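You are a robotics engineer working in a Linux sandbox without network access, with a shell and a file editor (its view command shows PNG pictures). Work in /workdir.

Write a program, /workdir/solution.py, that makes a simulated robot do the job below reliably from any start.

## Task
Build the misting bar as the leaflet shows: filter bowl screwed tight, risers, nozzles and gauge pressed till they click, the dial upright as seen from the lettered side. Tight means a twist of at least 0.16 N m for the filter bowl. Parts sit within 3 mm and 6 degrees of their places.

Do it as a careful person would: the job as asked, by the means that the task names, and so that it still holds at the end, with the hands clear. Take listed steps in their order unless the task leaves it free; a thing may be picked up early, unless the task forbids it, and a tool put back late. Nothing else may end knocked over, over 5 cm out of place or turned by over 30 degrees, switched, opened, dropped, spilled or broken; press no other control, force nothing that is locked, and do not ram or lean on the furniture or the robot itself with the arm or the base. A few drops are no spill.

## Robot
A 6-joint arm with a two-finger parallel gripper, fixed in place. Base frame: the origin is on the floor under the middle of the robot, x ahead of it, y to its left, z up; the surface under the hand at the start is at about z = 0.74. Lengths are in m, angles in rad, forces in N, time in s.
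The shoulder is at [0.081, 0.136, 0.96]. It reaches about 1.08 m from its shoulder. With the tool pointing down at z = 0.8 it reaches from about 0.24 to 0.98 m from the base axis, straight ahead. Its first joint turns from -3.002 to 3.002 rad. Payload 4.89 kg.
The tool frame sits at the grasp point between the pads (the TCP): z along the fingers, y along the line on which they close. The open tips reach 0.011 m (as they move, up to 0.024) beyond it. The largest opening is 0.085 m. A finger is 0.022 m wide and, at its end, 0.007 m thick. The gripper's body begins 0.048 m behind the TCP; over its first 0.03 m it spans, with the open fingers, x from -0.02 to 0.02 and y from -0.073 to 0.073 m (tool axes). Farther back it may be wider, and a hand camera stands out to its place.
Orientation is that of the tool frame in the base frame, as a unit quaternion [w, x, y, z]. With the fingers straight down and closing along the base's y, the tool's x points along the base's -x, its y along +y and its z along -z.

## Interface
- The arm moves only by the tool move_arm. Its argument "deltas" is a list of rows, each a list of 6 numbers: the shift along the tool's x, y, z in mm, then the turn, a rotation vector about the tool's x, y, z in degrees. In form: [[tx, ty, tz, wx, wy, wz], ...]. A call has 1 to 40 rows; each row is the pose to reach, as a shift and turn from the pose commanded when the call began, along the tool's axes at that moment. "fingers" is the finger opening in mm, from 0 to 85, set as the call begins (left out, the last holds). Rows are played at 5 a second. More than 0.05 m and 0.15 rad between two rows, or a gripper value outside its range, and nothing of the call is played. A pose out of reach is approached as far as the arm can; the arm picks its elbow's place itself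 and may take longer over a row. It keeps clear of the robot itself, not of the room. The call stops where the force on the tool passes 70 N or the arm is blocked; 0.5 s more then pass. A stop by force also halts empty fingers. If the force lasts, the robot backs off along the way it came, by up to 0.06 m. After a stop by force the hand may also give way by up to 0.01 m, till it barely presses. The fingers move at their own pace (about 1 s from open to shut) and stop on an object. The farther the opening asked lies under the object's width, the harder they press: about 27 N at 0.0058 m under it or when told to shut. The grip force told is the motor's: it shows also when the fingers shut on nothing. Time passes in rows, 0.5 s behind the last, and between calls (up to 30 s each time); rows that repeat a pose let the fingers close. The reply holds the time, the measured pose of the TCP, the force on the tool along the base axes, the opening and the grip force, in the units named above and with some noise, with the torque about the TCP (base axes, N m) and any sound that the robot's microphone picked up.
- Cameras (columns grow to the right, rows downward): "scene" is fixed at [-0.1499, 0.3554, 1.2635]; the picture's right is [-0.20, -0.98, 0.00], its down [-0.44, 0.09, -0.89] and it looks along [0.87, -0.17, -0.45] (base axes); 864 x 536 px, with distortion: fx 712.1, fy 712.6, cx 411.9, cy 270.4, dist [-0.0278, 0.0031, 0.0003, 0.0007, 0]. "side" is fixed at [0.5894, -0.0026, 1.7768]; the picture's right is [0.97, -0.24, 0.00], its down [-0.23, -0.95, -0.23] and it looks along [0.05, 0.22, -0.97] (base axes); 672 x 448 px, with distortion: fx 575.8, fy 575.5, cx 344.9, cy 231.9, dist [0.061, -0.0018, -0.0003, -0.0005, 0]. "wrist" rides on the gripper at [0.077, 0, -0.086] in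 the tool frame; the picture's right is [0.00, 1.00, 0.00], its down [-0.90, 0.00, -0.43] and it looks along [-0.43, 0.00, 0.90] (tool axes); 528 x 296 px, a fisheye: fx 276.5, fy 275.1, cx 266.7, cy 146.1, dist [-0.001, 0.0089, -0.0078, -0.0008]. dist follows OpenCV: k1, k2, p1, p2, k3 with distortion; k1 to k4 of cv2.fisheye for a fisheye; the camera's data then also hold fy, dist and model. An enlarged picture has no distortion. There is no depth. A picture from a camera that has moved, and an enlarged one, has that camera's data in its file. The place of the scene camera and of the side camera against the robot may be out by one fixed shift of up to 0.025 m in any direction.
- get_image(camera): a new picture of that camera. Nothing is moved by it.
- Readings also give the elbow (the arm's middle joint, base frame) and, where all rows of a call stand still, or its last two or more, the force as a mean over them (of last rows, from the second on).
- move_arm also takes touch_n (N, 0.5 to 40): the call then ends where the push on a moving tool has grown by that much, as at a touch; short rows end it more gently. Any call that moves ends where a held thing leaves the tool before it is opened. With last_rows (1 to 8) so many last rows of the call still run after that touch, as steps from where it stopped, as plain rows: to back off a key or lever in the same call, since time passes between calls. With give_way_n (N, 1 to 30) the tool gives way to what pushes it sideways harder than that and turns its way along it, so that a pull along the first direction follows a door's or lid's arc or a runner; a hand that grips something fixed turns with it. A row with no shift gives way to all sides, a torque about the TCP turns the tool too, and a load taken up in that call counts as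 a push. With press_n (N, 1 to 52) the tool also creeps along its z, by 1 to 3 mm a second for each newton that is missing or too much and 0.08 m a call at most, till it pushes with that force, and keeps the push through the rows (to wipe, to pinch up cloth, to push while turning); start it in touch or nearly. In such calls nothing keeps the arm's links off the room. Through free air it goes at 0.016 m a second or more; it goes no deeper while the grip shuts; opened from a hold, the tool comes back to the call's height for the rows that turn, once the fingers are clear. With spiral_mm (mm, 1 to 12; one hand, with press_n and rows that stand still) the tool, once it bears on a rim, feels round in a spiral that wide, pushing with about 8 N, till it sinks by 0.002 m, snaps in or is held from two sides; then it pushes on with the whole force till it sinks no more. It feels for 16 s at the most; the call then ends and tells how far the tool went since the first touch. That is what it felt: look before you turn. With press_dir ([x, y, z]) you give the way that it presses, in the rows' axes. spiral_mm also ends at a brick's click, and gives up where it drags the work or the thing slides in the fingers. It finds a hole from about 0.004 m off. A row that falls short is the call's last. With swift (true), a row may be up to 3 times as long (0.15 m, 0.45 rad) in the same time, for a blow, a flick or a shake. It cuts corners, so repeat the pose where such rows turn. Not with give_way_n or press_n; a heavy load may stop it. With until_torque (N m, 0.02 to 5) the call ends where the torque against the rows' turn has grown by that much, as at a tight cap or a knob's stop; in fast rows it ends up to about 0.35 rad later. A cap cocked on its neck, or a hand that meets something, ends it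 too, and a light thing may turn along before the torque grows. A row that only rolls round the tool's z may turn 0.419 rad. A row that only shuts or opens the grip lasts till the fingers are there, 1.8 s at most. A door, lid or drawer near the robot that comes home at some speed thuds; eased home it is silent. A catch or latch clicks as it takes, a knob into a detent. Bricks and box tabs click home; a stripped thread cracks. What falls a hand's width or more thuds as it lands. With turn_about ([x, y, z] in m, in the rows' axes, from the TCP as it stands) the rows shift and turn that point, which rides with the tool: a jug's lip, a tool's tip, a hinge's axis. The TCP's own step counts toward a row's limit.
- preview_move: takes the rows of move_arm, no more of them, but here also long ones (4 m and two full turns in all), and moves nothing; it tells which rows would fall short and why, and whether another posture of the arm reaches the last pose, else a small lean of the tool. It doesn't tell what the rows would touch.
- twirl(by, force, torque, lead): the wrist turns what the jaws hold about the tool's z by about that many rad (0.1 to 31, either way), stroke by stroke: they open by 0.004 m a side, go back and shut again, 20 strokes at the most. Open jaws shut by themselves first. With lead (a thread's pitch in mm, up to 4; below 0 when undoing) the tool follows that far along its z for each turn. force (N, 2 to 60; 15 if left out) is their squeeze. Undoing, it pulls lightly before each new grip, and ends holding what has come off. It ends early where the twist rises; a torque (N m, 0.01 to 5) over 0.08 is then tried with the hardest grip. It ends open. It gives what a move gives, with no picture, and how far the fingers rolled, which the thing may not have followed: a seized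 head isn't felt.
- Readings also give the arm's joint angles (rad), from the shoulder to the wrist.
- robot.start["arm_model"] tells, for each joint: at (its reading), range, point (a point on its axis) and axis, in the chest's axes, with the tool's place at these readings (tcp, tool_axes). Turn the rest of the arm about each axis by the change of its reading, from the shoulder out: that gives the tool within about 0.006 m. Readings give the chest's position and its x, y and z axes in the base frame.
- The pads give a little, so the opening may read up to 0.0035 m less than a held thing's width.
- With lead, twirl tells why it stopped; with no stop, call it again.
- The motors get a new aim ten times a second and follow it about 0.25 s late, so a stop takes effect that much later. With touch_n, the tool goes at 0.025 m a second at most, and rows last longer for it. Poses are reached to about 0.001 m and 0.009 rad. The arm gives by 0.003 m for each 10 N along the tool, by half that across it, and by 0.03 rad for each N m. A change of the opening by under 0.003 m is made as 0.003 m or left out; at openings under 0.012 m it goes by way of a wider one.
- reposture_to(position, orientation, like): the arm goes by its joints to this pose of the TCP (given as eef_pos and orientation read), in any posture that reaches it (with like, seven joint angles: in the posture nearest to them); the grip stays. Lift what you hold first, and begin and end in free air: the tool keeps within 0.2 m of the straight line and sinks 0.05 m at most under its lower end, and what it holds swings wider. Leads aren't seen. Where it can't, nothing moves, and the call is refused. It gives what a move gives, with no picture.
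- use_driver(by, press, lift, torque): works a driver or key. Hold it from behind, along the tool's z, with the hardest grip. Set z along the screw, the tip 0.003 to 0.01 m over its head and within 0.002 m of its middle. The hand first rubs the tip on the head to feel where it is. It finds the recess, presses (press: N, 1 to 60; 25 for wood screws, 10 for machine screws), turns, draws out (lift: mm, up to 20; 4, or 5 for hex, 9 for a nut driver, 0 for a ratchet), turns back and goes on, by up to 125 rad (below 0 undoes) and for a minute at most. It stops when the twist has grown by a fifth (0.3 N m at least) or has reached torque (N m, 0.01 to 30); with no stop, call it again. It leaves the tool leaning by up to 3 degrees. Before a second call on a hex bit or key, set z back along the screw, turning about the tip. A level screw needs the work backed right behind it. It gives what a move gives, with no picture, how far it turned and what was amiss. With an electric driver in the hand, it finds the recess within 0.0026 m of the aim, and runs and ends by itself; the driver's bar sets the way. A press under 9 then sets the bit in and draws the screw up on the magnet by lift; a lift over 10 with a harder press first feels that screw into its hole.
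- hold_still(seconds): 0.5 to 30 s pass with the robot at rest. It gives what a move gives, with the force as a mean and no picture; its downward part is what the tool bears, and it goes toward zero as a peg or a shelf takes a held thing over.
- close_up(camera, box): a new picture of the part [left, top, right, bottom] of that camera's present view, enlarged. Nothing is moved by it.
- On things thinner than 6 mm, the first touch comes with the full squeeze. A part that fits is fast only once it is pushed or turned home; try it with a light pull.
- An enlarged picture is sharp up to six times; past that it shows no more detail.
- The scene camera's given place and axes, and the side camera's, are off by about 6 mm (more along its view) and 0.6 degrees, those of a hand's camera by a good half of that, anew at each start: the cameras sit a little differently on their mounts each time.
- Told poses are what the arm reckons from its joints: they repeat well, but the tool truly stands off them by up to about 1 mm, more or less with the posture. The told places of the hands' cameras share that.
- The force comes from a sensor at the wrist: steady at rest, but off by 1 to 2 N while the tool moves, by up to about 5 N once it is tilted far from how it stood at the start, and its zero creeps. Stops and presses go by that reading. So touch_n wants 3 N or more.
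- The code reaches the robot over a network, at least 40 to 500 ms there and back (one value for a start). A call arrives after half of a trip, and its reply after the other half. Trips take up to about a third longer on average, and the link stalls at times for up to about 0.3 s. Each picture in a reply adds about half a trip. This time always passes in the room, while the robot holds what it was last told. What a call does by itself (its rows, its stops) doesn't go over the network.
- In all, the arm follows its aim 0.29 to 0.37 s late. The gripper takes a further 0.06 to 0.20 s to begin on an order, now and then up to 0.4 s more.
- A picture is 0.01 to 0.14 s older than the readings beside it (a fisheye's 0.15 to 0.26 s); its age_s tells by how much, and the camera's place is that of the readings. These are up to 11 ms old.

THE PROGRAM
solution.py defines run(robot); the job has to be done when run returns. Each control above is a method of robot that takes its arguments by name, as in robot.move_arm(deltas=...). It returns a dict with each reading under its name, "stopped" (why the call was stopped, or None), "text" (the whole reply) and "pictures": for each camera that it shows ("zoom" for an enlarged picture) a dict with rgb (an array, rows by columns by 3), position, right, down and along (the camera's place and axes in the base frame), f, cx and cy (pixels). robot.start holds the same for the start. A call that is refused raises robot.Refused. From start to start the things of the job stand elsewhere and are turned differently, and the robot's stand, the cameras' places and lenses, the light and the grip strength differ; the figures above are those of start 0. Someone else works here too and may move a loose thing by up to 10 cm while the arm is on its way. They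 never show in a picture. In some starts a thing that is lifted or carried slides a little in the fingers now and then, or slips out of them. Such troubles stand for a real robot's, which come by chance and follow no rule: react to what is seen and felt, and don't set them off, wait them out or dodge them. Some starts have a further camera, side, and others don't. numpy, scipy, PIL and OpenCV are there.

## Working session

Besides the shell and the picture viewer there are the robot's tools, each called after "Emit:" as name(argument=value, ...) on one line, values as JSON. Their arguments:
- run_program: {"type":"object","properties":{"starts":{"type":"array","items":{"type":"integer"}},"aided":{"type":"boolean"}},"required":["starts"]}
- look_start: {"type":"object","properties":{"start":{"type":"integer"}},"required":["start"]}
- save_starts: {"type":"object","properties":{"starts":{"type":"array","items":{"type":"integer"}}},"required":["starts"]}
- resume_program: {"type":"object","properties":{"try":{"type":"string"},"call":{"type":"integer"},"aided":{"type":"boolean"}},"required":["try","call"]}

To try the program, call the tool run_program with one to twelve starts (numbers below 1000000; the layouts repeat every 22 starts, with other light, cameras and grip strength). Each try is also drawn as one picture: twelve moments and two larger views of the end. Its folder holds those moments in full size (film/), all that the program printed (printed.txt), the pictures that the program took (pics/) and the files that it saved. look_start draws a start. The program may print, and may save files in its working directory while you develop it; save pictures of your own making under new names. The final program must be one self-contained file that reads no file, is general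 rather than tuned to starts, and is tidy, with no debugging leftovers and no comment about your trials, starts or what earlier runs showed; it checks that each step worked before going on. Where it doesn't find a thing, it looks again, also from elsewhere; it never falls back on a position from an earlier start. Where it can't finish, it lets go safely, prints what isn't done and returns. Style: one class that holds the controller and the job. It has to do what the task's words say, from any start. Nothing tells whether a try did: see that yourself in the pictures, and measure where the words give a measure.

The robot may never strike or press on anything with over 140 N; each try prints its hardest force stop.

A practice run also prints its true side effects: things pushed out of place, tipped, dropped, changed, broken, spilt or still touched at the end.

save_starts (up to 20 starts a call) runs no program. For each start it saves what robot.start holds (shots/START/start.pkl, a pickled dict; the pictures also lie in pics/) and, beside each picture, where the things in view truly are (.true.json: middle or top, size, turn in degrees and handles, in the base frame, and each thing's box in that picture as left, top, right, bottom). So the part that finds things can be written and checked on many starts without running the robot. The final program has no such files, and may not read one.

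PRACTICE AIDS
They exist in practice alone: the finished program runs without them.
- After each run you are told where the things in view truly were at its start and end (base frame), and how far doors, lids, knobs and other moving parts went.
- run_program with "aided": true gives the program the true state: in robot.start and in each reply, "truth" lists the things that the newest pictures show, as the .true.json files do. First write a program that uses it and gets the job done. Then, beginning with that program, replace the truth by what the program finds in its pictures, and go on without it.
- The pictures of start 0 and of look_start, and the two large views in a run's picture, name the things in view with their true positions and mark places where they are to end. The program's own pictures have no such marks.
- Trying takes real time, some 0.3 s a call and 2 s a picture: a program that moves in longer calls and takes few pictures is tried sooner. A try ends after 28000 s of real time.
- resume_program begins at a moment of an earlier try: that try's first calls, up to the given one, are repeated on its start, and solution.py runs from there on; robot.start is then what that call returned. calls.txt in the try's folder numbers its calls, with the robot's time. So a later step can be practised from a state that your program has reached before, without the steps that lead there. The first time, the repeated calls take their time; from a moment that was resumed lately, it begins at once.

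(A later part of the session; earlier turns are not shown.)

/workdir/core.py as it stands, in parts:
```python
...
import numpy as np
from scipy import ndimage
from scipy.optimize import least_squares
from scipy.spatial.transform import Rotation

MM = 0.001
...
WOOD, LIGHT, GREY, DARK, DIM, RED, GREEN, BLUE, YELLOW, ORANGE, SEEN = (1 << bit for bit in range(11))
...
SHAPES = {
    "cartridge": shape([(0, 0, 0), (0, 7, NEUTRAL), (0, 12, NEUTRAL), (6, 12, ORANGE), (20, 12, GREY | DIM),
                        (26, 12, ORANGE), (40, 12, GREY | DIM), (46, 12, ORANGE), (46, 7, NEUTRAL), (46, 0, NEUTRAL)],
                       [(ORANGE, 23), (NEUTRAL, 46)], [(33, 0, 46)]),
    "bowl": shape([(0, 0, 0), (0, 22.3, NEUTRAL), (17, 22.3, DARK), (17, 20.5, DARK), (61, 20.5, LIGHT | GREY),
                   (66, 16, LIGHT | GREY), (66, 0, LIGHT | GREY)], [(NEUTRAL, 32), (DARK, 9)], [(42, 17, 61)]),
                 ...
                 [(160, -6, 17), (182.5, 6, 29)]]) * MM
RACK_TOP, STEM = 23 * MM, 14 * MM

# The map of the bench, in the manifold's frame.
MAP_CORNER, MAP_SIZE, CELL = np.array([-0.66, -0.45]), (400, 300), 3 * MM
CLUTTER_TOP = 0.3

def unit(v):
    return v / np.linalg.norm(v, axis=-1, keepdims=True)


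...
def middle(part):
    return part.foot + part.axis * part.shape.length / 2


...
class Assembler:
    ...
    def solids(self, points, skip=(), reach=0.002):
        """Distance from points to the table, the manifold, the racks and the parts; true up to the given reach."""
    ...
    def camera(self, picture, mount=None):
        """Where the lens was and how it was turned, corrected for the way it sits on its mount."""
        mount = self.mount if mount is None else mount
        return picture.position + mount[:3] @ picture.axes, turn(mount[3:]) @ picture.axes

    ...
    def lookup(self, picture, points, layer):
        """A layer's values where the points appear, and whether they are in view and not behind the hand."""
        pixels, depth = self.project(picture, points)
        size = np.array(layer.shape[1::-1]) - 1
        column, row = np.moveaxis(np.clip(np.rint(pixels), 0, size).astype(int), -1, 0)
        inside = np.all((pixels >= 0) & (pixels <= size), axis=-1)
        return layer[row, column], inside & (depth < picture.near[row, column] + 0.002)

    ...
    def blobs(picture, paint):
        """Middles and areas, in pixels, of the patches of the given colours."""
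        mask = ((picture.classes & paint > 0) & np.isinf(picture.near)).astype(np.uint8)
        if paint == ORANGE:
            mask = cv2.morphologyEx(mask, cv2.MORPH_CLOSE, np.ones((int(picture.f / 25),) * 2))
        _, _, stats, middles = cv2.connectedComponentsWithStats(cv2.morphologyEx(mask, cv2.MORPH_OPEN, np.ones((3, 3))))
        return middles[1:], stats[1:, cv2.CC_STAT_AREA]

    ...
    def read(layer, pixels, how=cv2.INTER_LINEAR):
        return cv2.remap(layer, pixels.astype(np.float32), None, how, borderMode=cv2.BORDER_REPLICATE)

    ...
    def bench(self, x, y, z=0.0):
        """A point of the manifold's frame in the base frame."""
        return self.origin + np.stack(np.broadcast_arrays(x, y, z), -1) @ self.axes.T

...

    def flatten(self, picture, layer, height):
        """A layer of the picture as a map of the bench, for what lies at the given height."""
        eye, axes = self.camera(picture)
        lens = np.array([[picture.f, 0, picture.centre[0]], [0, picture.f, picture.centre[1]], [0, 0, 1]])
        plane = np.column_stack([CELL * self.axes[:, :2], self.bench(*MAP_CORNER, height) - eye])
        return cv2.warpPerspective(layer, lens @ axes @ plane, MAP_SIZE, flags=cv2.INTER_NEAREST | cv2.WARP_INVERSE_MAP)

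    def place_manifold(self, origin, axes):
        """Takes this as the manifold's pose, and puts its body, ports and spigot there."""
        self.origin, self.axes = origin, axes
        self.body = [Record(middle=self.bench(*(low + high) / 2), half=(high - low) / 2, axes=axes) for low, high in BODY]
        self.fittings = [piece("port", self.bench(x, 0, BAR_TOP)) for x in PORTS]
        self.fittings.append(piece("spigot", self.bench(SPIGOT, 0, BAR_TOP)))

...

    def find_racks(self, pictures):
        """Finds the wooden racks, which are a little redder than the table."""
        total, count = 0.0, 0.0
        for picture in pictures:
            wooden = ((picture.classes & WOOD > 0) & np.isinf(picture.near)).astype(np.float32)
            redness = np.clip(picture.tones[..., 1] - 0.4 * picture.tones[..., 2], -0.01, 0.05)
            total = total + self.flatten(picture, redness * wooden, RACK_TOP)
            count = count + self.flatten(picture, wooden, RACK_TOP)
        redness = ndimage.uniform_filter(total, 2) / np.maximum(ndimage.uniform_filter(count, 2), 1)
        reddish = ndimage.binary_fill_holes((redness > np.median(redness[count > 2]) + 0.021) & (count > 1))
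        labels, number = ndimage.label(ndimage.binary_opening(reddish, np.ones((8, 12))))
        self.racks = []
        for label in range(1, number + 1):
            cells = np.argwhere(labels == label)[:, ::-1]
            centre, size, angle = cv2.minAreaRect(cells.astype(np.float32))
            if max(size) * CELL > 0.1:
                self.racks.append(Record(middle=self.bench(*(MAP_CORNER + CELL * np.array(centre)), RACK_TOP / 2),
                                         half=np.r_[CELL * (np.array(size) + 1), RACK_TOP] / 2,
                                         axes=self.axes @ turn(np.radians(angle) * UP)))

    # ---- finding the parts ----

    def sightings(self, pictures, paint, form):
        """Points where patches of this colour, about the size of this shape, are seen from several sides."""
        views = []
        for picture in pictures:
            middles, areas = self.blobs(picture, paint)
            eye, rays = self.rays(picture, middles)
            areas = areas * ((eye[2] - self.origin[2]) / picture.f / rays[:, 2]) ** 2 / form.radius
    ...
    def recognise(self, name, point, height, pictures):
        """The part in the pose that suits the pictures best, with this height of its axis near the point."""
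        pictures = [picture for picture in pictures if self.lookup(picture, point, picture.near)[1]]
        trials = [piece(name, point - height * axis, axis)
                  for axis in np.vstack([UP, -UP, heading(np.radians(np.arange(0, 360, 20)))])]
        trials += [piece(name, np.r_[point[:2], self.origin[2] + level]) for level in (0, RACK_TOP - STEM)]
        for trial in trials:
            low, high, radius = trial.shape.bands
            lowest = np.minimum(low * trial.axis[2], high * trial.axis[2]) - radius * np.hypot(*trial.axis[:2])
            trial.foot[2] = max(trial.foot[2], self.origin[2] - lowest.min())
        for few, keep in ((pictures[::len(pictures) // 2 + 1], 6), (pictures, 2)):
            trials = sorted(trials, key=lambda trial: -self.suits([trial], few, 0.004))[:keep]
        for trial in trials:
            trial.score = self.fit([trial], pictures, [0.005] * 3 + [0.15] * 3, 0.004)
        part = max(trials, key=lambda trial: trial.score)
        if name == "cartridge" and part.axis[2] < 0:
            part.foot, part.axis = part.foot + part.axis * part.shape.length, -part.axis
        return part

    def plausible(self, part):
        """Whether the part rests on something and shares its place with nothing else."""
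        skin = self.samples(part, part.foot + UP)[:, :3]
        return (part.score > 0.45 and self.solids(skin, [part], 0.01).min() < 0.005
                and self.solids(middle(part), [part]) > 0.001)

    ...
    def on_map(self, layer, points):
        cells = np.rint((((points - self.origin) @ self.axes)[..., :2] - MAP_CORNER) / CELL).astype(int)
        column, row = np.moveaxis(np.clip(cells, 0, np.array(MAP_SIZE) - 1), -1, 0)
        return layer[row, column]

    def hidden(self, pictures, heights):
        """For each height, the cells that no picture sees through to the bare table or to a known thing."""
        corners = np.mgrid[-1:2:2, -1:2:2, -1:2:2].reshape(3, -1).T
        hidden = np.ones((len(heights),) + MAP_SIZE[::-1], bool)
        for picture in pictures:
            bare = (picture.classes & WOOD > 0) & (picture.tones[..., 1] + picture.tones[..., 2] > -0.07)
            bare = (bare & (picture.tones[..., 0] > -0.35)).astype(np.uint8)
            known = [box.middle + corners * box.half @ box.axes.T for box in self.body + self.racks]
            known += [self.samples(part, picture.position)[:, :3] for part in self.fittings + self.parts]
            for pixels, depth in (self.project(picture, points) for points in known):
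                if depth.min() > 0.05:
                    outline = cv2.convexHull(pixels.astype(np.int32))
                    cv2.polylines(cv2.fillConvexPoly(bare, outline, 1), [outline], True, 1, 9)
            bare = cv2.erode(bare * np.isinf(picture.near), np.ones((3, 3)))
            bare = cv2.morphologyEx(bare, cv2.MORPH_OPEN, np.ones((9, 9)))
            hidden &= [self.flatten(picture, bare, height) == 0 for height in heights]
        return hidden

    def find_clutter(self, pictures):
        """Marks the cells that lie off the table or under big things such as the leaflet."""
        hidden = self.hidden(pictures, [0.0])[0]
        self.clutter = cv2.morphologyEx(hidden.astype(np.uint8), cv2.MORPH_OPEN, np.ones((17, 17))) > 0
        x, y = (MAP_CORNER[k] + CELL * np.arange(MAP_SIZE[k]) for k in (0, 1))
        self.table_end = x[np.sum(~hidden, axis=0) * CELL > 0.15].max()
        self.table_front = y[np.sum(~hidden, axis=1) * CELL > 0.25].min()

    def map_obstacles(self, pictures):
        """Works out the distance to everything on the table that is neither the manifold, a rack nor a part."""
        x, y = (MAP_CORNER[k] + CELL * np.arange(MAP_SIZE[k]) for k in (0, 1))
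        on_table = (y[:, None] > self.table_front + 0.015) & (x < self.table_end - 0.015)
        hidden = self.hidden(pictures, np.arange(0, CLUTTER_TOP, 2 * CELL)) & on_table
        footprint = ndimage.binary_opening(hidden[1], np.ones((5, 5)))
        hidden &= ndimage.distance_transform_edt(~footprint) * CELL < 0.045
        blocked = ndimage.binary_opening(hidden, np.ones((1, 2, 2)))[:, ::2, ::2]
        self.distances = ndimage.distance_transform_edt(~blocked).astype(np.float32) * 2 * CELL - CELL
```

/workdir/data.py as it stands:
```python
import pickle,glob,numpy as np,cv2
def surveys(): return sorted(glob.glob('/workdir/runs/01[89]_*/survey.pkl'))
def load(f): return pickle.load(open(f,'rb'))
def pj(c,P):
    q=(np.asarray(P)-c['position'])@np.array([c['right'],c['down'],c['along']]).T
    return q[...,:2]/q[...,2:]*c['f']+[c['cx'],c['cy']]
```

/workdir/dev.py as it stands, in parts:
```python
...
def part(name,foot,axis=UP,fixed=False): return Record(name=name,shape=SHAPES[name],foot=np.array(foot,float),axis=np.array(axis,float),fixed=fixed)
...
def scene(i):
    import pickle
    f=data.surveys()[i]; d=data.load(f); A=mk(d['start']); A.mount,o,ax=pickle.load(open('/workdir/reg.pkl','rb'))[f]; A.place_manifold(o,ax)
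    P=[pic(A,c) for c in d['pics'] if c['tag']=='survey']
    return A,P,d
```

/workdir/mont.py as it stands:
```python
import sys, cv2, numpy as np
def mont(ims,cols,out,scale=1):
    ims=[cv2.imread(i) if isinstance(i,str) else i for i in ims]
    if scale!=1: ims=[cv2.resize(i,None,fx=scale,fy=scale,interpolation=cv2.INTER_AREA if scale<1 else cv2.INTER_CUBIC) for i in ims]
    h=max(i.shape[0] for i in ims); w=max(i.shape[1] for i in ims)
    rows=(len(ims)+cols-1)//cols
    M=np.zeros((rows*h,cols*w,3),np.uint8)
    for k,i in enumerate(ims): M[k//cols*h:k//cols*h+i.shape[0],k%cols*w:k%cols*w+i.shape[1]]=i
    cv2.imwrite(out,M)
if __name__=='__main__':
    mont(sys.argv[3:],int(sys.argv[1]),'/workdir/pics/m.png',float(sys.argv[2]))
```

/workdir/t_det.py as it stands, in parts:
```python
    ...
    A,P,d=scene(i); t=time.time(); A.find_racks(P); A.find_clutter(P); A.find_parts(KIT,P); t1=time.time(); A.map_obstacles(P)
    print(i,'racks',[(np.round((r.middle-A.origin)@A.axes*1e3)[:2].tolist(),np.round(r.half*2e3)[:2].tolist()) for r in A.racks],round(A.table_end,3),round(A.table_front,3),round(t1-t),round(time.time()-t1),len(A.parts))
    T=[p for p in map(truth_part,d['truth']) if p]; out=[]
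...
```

View /workdir/pics/m.png

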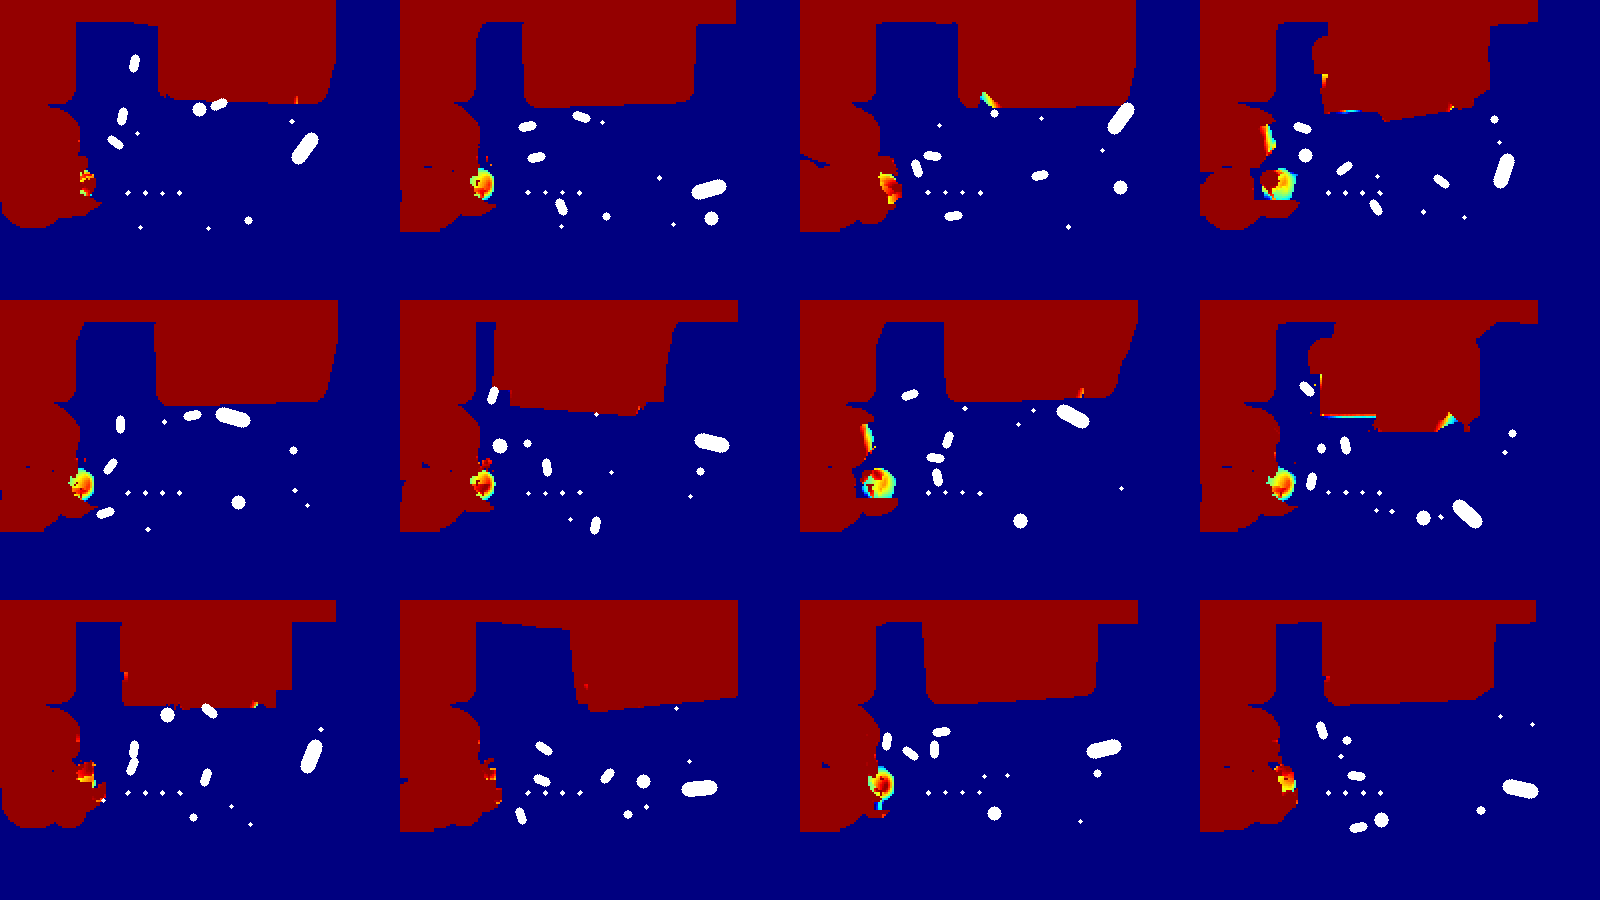

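```bash
cd /workdir; cat > t_v.py <<'E'
from dev import *
import core,pickle
ims=[]
for i in (1,6,10,3):
    A,P,d=scene(i)
    core.MAP_CORNER,core.MAP_SIZE,core.CELL=np.array([-0.33,-0.2]),(530,140),0.001
    S=[];
    for p in P:
        ok=np.isinf(p.near).astype(np.float32); m=A.flatten(p,ok,0.023)>0
        t=A.flatten(p,p.tones,0.023); t[~m]=np.nan; S.append(t)
    import warnings; warnings.simplefilter('ignore')
    S=np.array(S); L=np.nanmedian(S[...,0],0); Rr=np.nanmedian(S[...,1]-0.4*S[...,2],0)
    G=np.nanmedian([np.abs(cv2.Sobel(s,-1,0,1)).sum(2)+np.abs(cv2.Sobel(s,-1,1,0)).sum(2) for s in S],0)
    g=lambda x:cv2.cvtColor(np.clip(x,0,255).astype(np.uint8),cv2.COLOR_GRAY2BGR)[::-1]
    ims+=[g(L*500+128),cv2.applyColorMap(g(Rr*2500+64),cv2.COLORMAP_JET),g(G*300)]
core.MAP_CORNER,core.MAP_SIZE,core.CELL=MAP_CORNER,MAP_SIZE,CELL
mont(ims,3,'pics/m.png')
for i in (9,10,11):
    A=pickle.load(open(f'/tmp/A{i}.pkl','rb')); _,P,d=scene(i)
    B=lambda p:np.round((p-A.origin)@A.axes*1e3).tolist()
    print(i,'true',[B(middle(p)) for p in map(truth_part,d['truth']) if p and p.name=='strainer'])
    print('  found',[(B(middle(p)),round(p.score,2)) for p in A.parts if p.name=='strainer'])
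# leaflet slope
for i in (0,3,5,9):
    A,P,d=scene(i); pts=[]
    for c in (RED,GREEN,BLUE):
        pts+=A.sightings(P,c,SHAPES['strainer'])
    q=(np.array(pts)-A.origin)@A.axes; q=q[q[:,1]>0.1]; best=None
    rng=np.random.default_rng(0)
    for _ in range(2000):
        k=rng.choice(len(q),3,replace=False); n=unit(np.cross(q[k[1]]-q[k[0]],q[k[2]]-q[k[0]])); c=(np.abs((q-q[k[0]])@n)<0.003).sum()
        if best is None or c>best[0]: best=(c,n)
    print(i,len(q),best[0],np.degrees(np.arccos(abs(best[1][2]))))
E
rm -f pics/m.png; python t_v.py
```

```text
9 true [[206.0, -36.0, 13.0], [77.0, -172.0, 13.0], [167.0, 123.0, 13.0], [-18.0, 93.0, 13.0]]
  found [([206.0, -37.0, 12.0], np.float64(0.72)), ([77.0, -173.0, 13.0], np.float64(0.72)), ([168.0, 122.0, 12.0], np.float64(0.67)), ([21.0, -192.0, 52.0], np.float64(0.63))]
10 true [[-106.0, -81.0, 13.0], [-37.0, -80.0, 13.0], [13.0, -155.0, 20.0], [180.0, -215.0, 13.0]]
  found [([180.0, -215.0, 12.0], np.float64(0.75)), ([-38.0, -79.0, 12.0], np.float64(0.71)), ([-107.0, -80.0, 12.0], np.float64(0.65)), ([230.0, -73.0, 48.0], np.float64(0.51))]
11 true [[-238.0, -22.0, 12.0], [50.0, -101.0, 12.0], [240.0, 97.0, 12.0], [336.0, 73.0, 12.0]]
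  found [([336.0, 74.0, 12.0], np.float64(0.71)), ([240.0, 98.0, 12.0], np.float64(0.69)), ([-238.0, -22.0, 12.0], np.float64(0.65)), ([182.0, -183.0, 48.0], np.float64(0.57))]
0 6 6 65.76339527851145
3 7 6 71.9933580976248
5 6 5 85.54153527444898
9 6 6 61.31638526966626
```

View /workdir/pics/m.png

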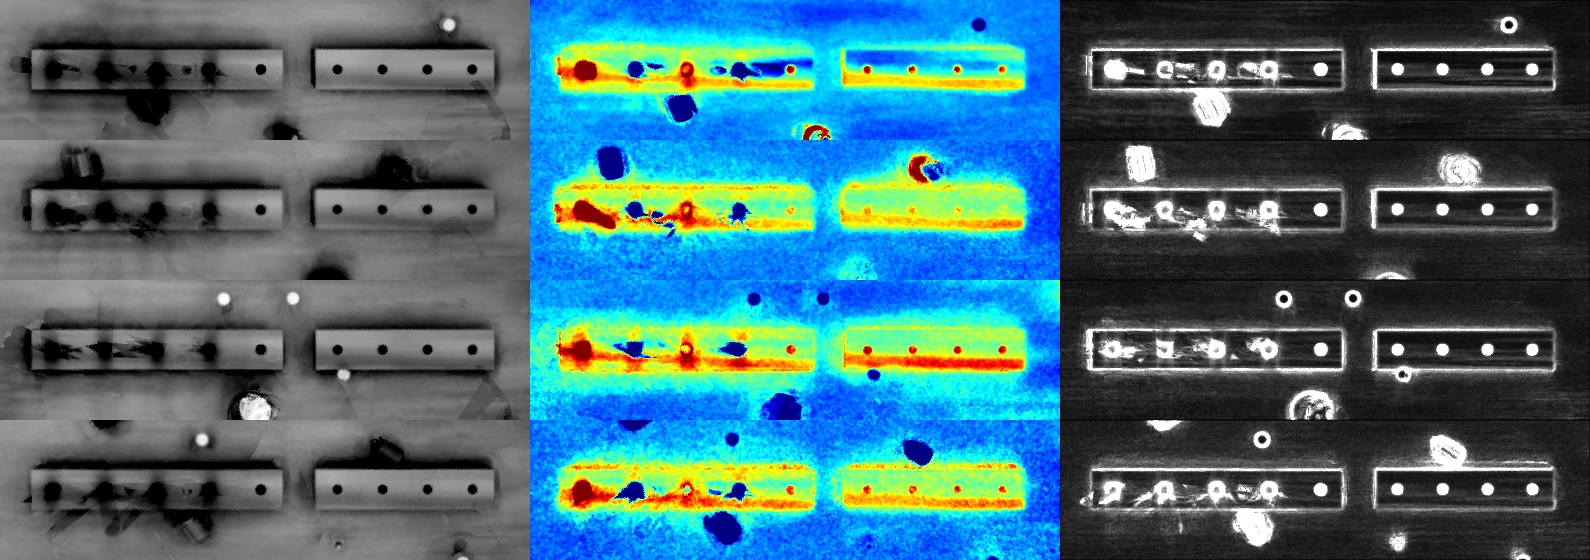

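```bash
cd /workdir; python - <<'E'
s=open('core.py').read()
a=s.index('    def flatten'); b=s.index('    def place_manifold')
s=s[:a]+'''    def flatten(self, picture, layer, height, cell=CELL):
        """A layer of the picture as a map of the bench, for what lies at the given height."""
        eye, axes = self.camera(picture)
        lens = np.array([[picture.f, 0, picture.centre[0]], [0, picture.f, picture.centre[1]], [0, 0, 1]])
        plane = np.column_stack([cell * self.axes[:, :2], self.bench(*MAP_CORNER, height) - eye])
        size = [round(side / cell) for side in MAP_SIZE]
        return cv2.warpPerspective(layer, lens @ axes @ plane, size, flags=cv2.INTER_NEAREST | cv2.WARP_INVERSE_MAP)

'''+s[b:]
a=s.index('    def find_racks'); b=s.index('    # ---- finding the parts')
s=s[:a]+'''    def find_racks(self, pictures):
        """Finds the racks, which lie along the manifold, by their edges and by being redder than the table."""
        sums = 0.0
        for picture in pictures:
            wooden = (picture.classes & WOOD > 0) & np.isinf(picture.near)
            redness = picture.tones[..., 1] - 0.4 * picture.tones[..., 2]
            layers = self.flatten(picture, np.dstack([wooden, redness, picture.tones[..., 0]]), RACK_TOP, MM)
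            wooden, redness, light = cv2.split(layers)
            slopes = [np.tanh(np.abs(cv2.Sobel(light, -1, *way, ksize=5)) / 2) for way in ((1, 0), (0, 1))]
            sums = sums + np.dstack([wooden, np.clip(redness / 0.03, 0, 1), *slopes]) * wooden[..., None]
        redness, ends, sides = cv2.split(sums[..., 1:] / np.maximum(sums[..., :1], 2))
        self.racks = []
        for length, width in RACKS:
            end, side = cv2.blur(ends, (1, width)), cv2.blur(sides, (length, 1))
            score = (cv2.blur(redness, (length, width)) * np.roll(end, length // 2, 1) * np.roll(end, -length // 2, 1)
                     * np.roll(side, width // 2, 0) * np.roll(side, -width // 2, 0))
            row, column = np.unravel_index(score.argmax(), score.shape)
            if score[row, column] > 0.01:
                redness[row - width:row + width, column - length // 2:column + length // 2] = 0
                centre = self.bench(*(MAP_CORNER + MM * np.array([column, row])), RACK_TOP / 2)
                self.racks.append(Record(middle=centre, half=np.r_[length * MM, width * MM, RACK_TOP] / 2,
                                         axes=self.axes))
            self.dbg=getattr(self,'dbg',[])+[round(float(score.max()),3)]

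'''+s[b:]
s=s.replace("RACK_TOP, STEM = 23 * MM, 14 * MM","RACKS, RACK_TOP, STEM = [(252, 40), (180, 40)], 23 * MM, 14 * MM")
s=s.replace("np.array([-0.66, -0.45]), (400, 300), 3 * MM","np.array([-0.66, -0.45]), np.array([1.2, 0.9]), 3 * MM\nMAP_X, MAP_Y = (corner + CELL * np.arange(round(side / CELL)) for corner, side in zip(MAP_CORNER, MAP_SIZE))")
s=s.replace("np.clip(cells, 0, np.array(MAP_SIZE) - 1)","np.clip(cells, 0, [len(MAP_X) - 1, len(MAP_Y) - 1])")
s=s.replace("np.ones((len(heights),) + MAP_SIZE[::-1], bool)","np.ones((len(heights), len(MAP_Y), len(MAP_X)), bool)")
a=s.index('        x, y = (MAP_CORNER[k]'); b=s.index('        self.distances = ndimage')
s=s[:a]+'''        self.table_end = MAP_X[np.sum(~hidden, axis=0) * CELL > 0.15].max()
        self.table_front = MAP_Y[np.sum(~hidden, axis=1) * CELL > 0.25].min()

    def map_obstacles(self, pictures):
        """Works out the distance to everything on the table that is neither the manifold, a rack nor a part."""
        x, y = np.meshgrid(MAP_X, MAP_Y)
        heights = np.arange(0, CLUTTER_TOP, 2 * CELL)
        blocked = self.hidden(pictures, heights) & (y > self.table_front + 0.015) & (x < self.table_end - 0.015)
        footprint = ndimage.binary_opening(blocked[0] & blocked[1], np.ones((5, 5)))
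        near = ndimage.distance_transform_edt(~footprint) * CELL < 0.045
        for level, height in enumerate(heights):
            blocked[level] &= near if height < 0.14 else blocked[level - 1]
        # The leaflet stands behind the manifold and leans back from its lower edge.
        labels = ndimage.label(self.clutter & (y > 0.04) & (y < 0.3) & (x < self.table_end - 0.015))[0]
        behind = labels[(labels > 0) & (np.abs(x) < 0.2)]
        if len(behind) * CELL ** 2 > 0.005:
            leaflet = labels == np.bincount(behind).argmax()
            columns = leaflet.any(axis=0)
            slope, offset = stats.theilslopes(MAP_Y[leaflet.argmax(axis=0)][columns], MAP_X[columns], method="joint")[:2]
            above = heights[:, None, None] > 0.01 + LEAFLET_SLOPE * (y - offset - slope * x)
            blocked &= ~(above & (ndimage.distance_transform_edt(~leaflet) * CELL < 0.05))
        blocked = ndimage.binary_opening(blocked, np.ones((1, 2, 2)))[:, ::2, ::2]
'''+s[b:]
s=s.replace("CLUTTER_TOP = 0.3","CLUTTER_TOP, LEAFLET_SLOPE = 0.3, 2.0")
s=s.replace("from scipy import ndimage\nfrom scipy.optimize import least_squares\n","from scipy import ndimage, stats\n")
s=s.replace("_, _, stats, middles = cv2","_, _, sizes, middles = cv2").replace("stats[1:, cv2.CC_STAT_AREA]","sizes[1:, cv2.CC_STAT_AREA]")
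s=s.replace("self.solids(skin, [part], 0.01).min() < 0.005","self.solids(skin, self.parts, 0.01).min() < 0.005")
open('core.py','w').write(s)
E
cat > t_v.py <<'E'
from dev import *
import core,pickle
for i in range(12):
    A,P,d=scene(i); A.find_racks(P)
    print(i,[(np.round((r.middle-A.origin)@A.axes*1e3)[:2].tolist()) for r in A.racks],A.dbg,end=' ')
    A.find_clutter(P); x,y=np.meshgrid(MAP_X,MAP_Y)
    labels = ndimage.label(A.clutter & (y > 0.04) & (y < 0.3) & (x < A.table_end - 0.015))[0]
    behind = labels[(labels > 0) & (np.abs(x) < 0.2)]; leaflet = labels == np.bincount(behind).argmax(); columns = leaflet.any(axis=0)
    sl, off = stats.theilslopes(MAP_Y[leaflet.argmax(axis=0)][columns], MAP_X[columns], method="joint")[:2]
    xs=MAP_X[columns]; best=(0,)
    u,v=np.meshgrid(np.arange(xs.min()+0.04,xs.max()-0.04,0.002),np.arange(0.01,0.2,0.002))
    for ang in range(50,76,1):
      for dy in (-0.004,0,0.004,0.008):
        n=unit(np.array([-sl,1])); a=np.radians(ang)
        W=A.bench(u+n[0]*v*np.cos(a),off+dy+sl*u+n[1]*v*np.cos(a),v*np.sin(a)); S=[]
        for p in P:
            val,ok=A.lookup(p,W,p.tones[...,0]); val=val-cv2.blur(val,(7,7)); S.append(val*ok)
        S=np.array(S); c=((S.sum(0)**2).sum()-(S**2).sum())/(S**2).sum()
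        if c>best[0]: best=(round(c,2),ang,dy)
    print(np.round([sl,off,xs.min(),xs.max()],3),best)
E
python t_v.py
```

```text
0 [[-173.0, -130.0], [75.0, -130.0]] [0.423, 0.324] [-0.025  0.189 -0.144  0.306] (np.float32(3.41), 61, -0.004)
1 [[-173.0, -130.0], [75.0, -130.0]] [0.535, 0.264] [ 0.036  0.18  -0.249  0.18 ] (np.float32(4.66), 61, -0.004)
2 [[-173.0, -130.0], [75.0, -129.0]] [0.571, 0.436] [ 0.017  0.17  -0.144  0.309] (np.float32(4.22), 61, -0.004)
3 [[-173.0, -130.0], [75.0, -130.0]] [0.481, 0.296] [ 0.161  0.148 -0.273  0.162] (np.float32(4.74), 61, -0.004)
4 [[-174.0, -130.0], [75.0, -130.0]] [0.587, 0.323] [ 0.033  0.18  -0.15   0.297] (np.float32(4.82), 62, -0.004)
5 [[-173.0, -130.0], [75.0, -130.0]] [0.519, 0.342] [-0.078  0.15  -0.339  0.096] (np.float32(5.12), 61, -0.004)
6 [[-173.0, -130.0], [74.0, -130.0]] [0.437, 0.268] [ 0.03   0.193 -0.186  0.264] (np.float32(3.3), 62, -0.004)
7 [[-173.0, -130.0], [74.0, -130.0]] [0.525, 0.405] [ 0.     0.096 -0.291  0.132] (np.float32(5.62), 60, -0.004)
8 [[-173.0, -130.0], [75.0, -130.0]] [0.507, 0.317] [ 0.016  0.168 -0.258  0.171] (np.float32(3.89), 61, -0.004)
9 [[-173.0, -130.0], [75.0, -130.0]] [0.483, 0.347] [ 0.1    0.166 -0.102  0.348] (np.float32(3.52), 61, -0.004)
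10 [[-173.0, -130.0], [75.0, -130.0]] [0.575, 0.439] [ 0.059  0.195 -0.246  0.186] (np.float32(4.32), 61, -0.004)
11 [[-173.0, -130.0], [75.0, -129.0]] [0.452, 0.266] [ 0.038  0.188 -0.252  0.177] (np.float32(3.7), 61, -0.004)
```

```bash
cd /workdir; python - <<'E'
s=open('core.py').read()
s=s.replace("            self.dbg=getattr(self,'dbg',[])+[round(float(score.max()),3)]\n","")
s=s.replace("score[row, column] > 0.01","score[row, column] > 0.06")
s=s.replace("0.3, 2.0","0.3, 1.9").replace("> 0.01 + LEAFLET_SLOPE","> 0.012 + LEAFLET_SLOPE")
s=s.replace("for few, keep in ((pictures[::len(pictures) // 2 + 1], 6), (pictures, 2)):","for few, keep in ((pictures[::len(pictures) // 2 + 1], 8), (pictures, 3)):")
open('core.py','w').write(s)
s=open('t_det.py').read()
s=s.replace("[(np.round((r.middle-A.origin)@A.axes*1e3)[:2].tolist(),np.round(r.half*2e3)[:2].tolist()) for r in A.racks]","len(A.racks)")
open('t_det.py','w').write(s)
E
(python t_det.py 0 1 2 3 4 5 > /tmp/a.txt 2>&1 &  python t_det.py 6 7 8 9 10 11 > /tmp/b.txt 2>&1; wait); cat /tmp/a.txt /tmp/b.txt; rm -f pics/m.png; python mont.py 4 1 pics/h{0,1,2,3,4,5,6,7,8,9,10,11}.png
```

```text
0 racks 2 0.36 -0.267 20 1 15
    blue riser 0.60 2.2mm 0d; red riser 0.70 5.3mm 1d; yellow nozzle 0.92 3.9mm 5d; bowl 0.62 4.4mm 2d; strainer 0.59 0.9mm 2d; strainer 0.58 1.6mm 2d;
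1 racks 2 0.36 -0.267 21 1 15
    blue riser 0.50 1.5mm 0d; green riser 0.49 1.9mm 1d; strainer 0.55 2.0mm 1d;
2 racks 2 0.36 -0.267 22 1 15
    strainer 0.57 1.3mm 1d;
3 racks 2 0.363 -0.267 27 1 15
    blue riser 0.59 1.8mm 1d; blue nozzle 0.80 6.1mm 179d; yellow nozzle 0.87 1.7mm 12d; strainer 0.57 6.6mm 173d;
4 racks 2 0.363 -0.267 23 1 15
    blue riser 0.46 2.3mm 0d; green riser 0.54 2.7mm 1d; green nozzle 0.79 3.6mm 2d; strainer 0.54 2.4mm 10d;
5 racks 2 0.363 -0.267 27 1 15
    blue riser 0.53 1.8mm 1d; blue nozzle 0.77 4.7mm 87d; strainer 0.57 1.5mm 0d;
6 racks 2 0.363 -0.267 37 1 15
    blue riser 0.50 4.1mm 0d; cartridge 0.59 2.4mm 1d; strainer 0.66 3.3mm 14d; strainer 0.56 2.3mm 2d; strainer 0.54 1.5mm 2d; strainer 0.54 2.1mm 3d;
7 racks 2 0.363 -0.267 16 1 15
    blue riser 0.47 2.0mm 1d; green riser 0.56 2.3mm 2d; blue nozzle 0.74 3.9mm 98d; strainer 0.73 2.8mm 11d;
8 racks 2 0.36 -0.267 26 1 15
    bowl 0.61 5.0mm 3d;
9 racks 2 0.363 -0.267 21 1 15
    strainer 0.58 1.0mm 0d;
10 racks 2 0.363 -0.267 22 1 15
    blue riser 0.57 1.5mm 0d; red riser 0.69 13.9mm 180d;
11 racks 2 0.36 -0.267 42 1 15
    blue riser 0.62 4.0mm 1d; red nozzle 0.84 4.4mm 80d; bowl 0.59 5.6mm 3d; strainer 0.79 0.8mm 9d;
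```

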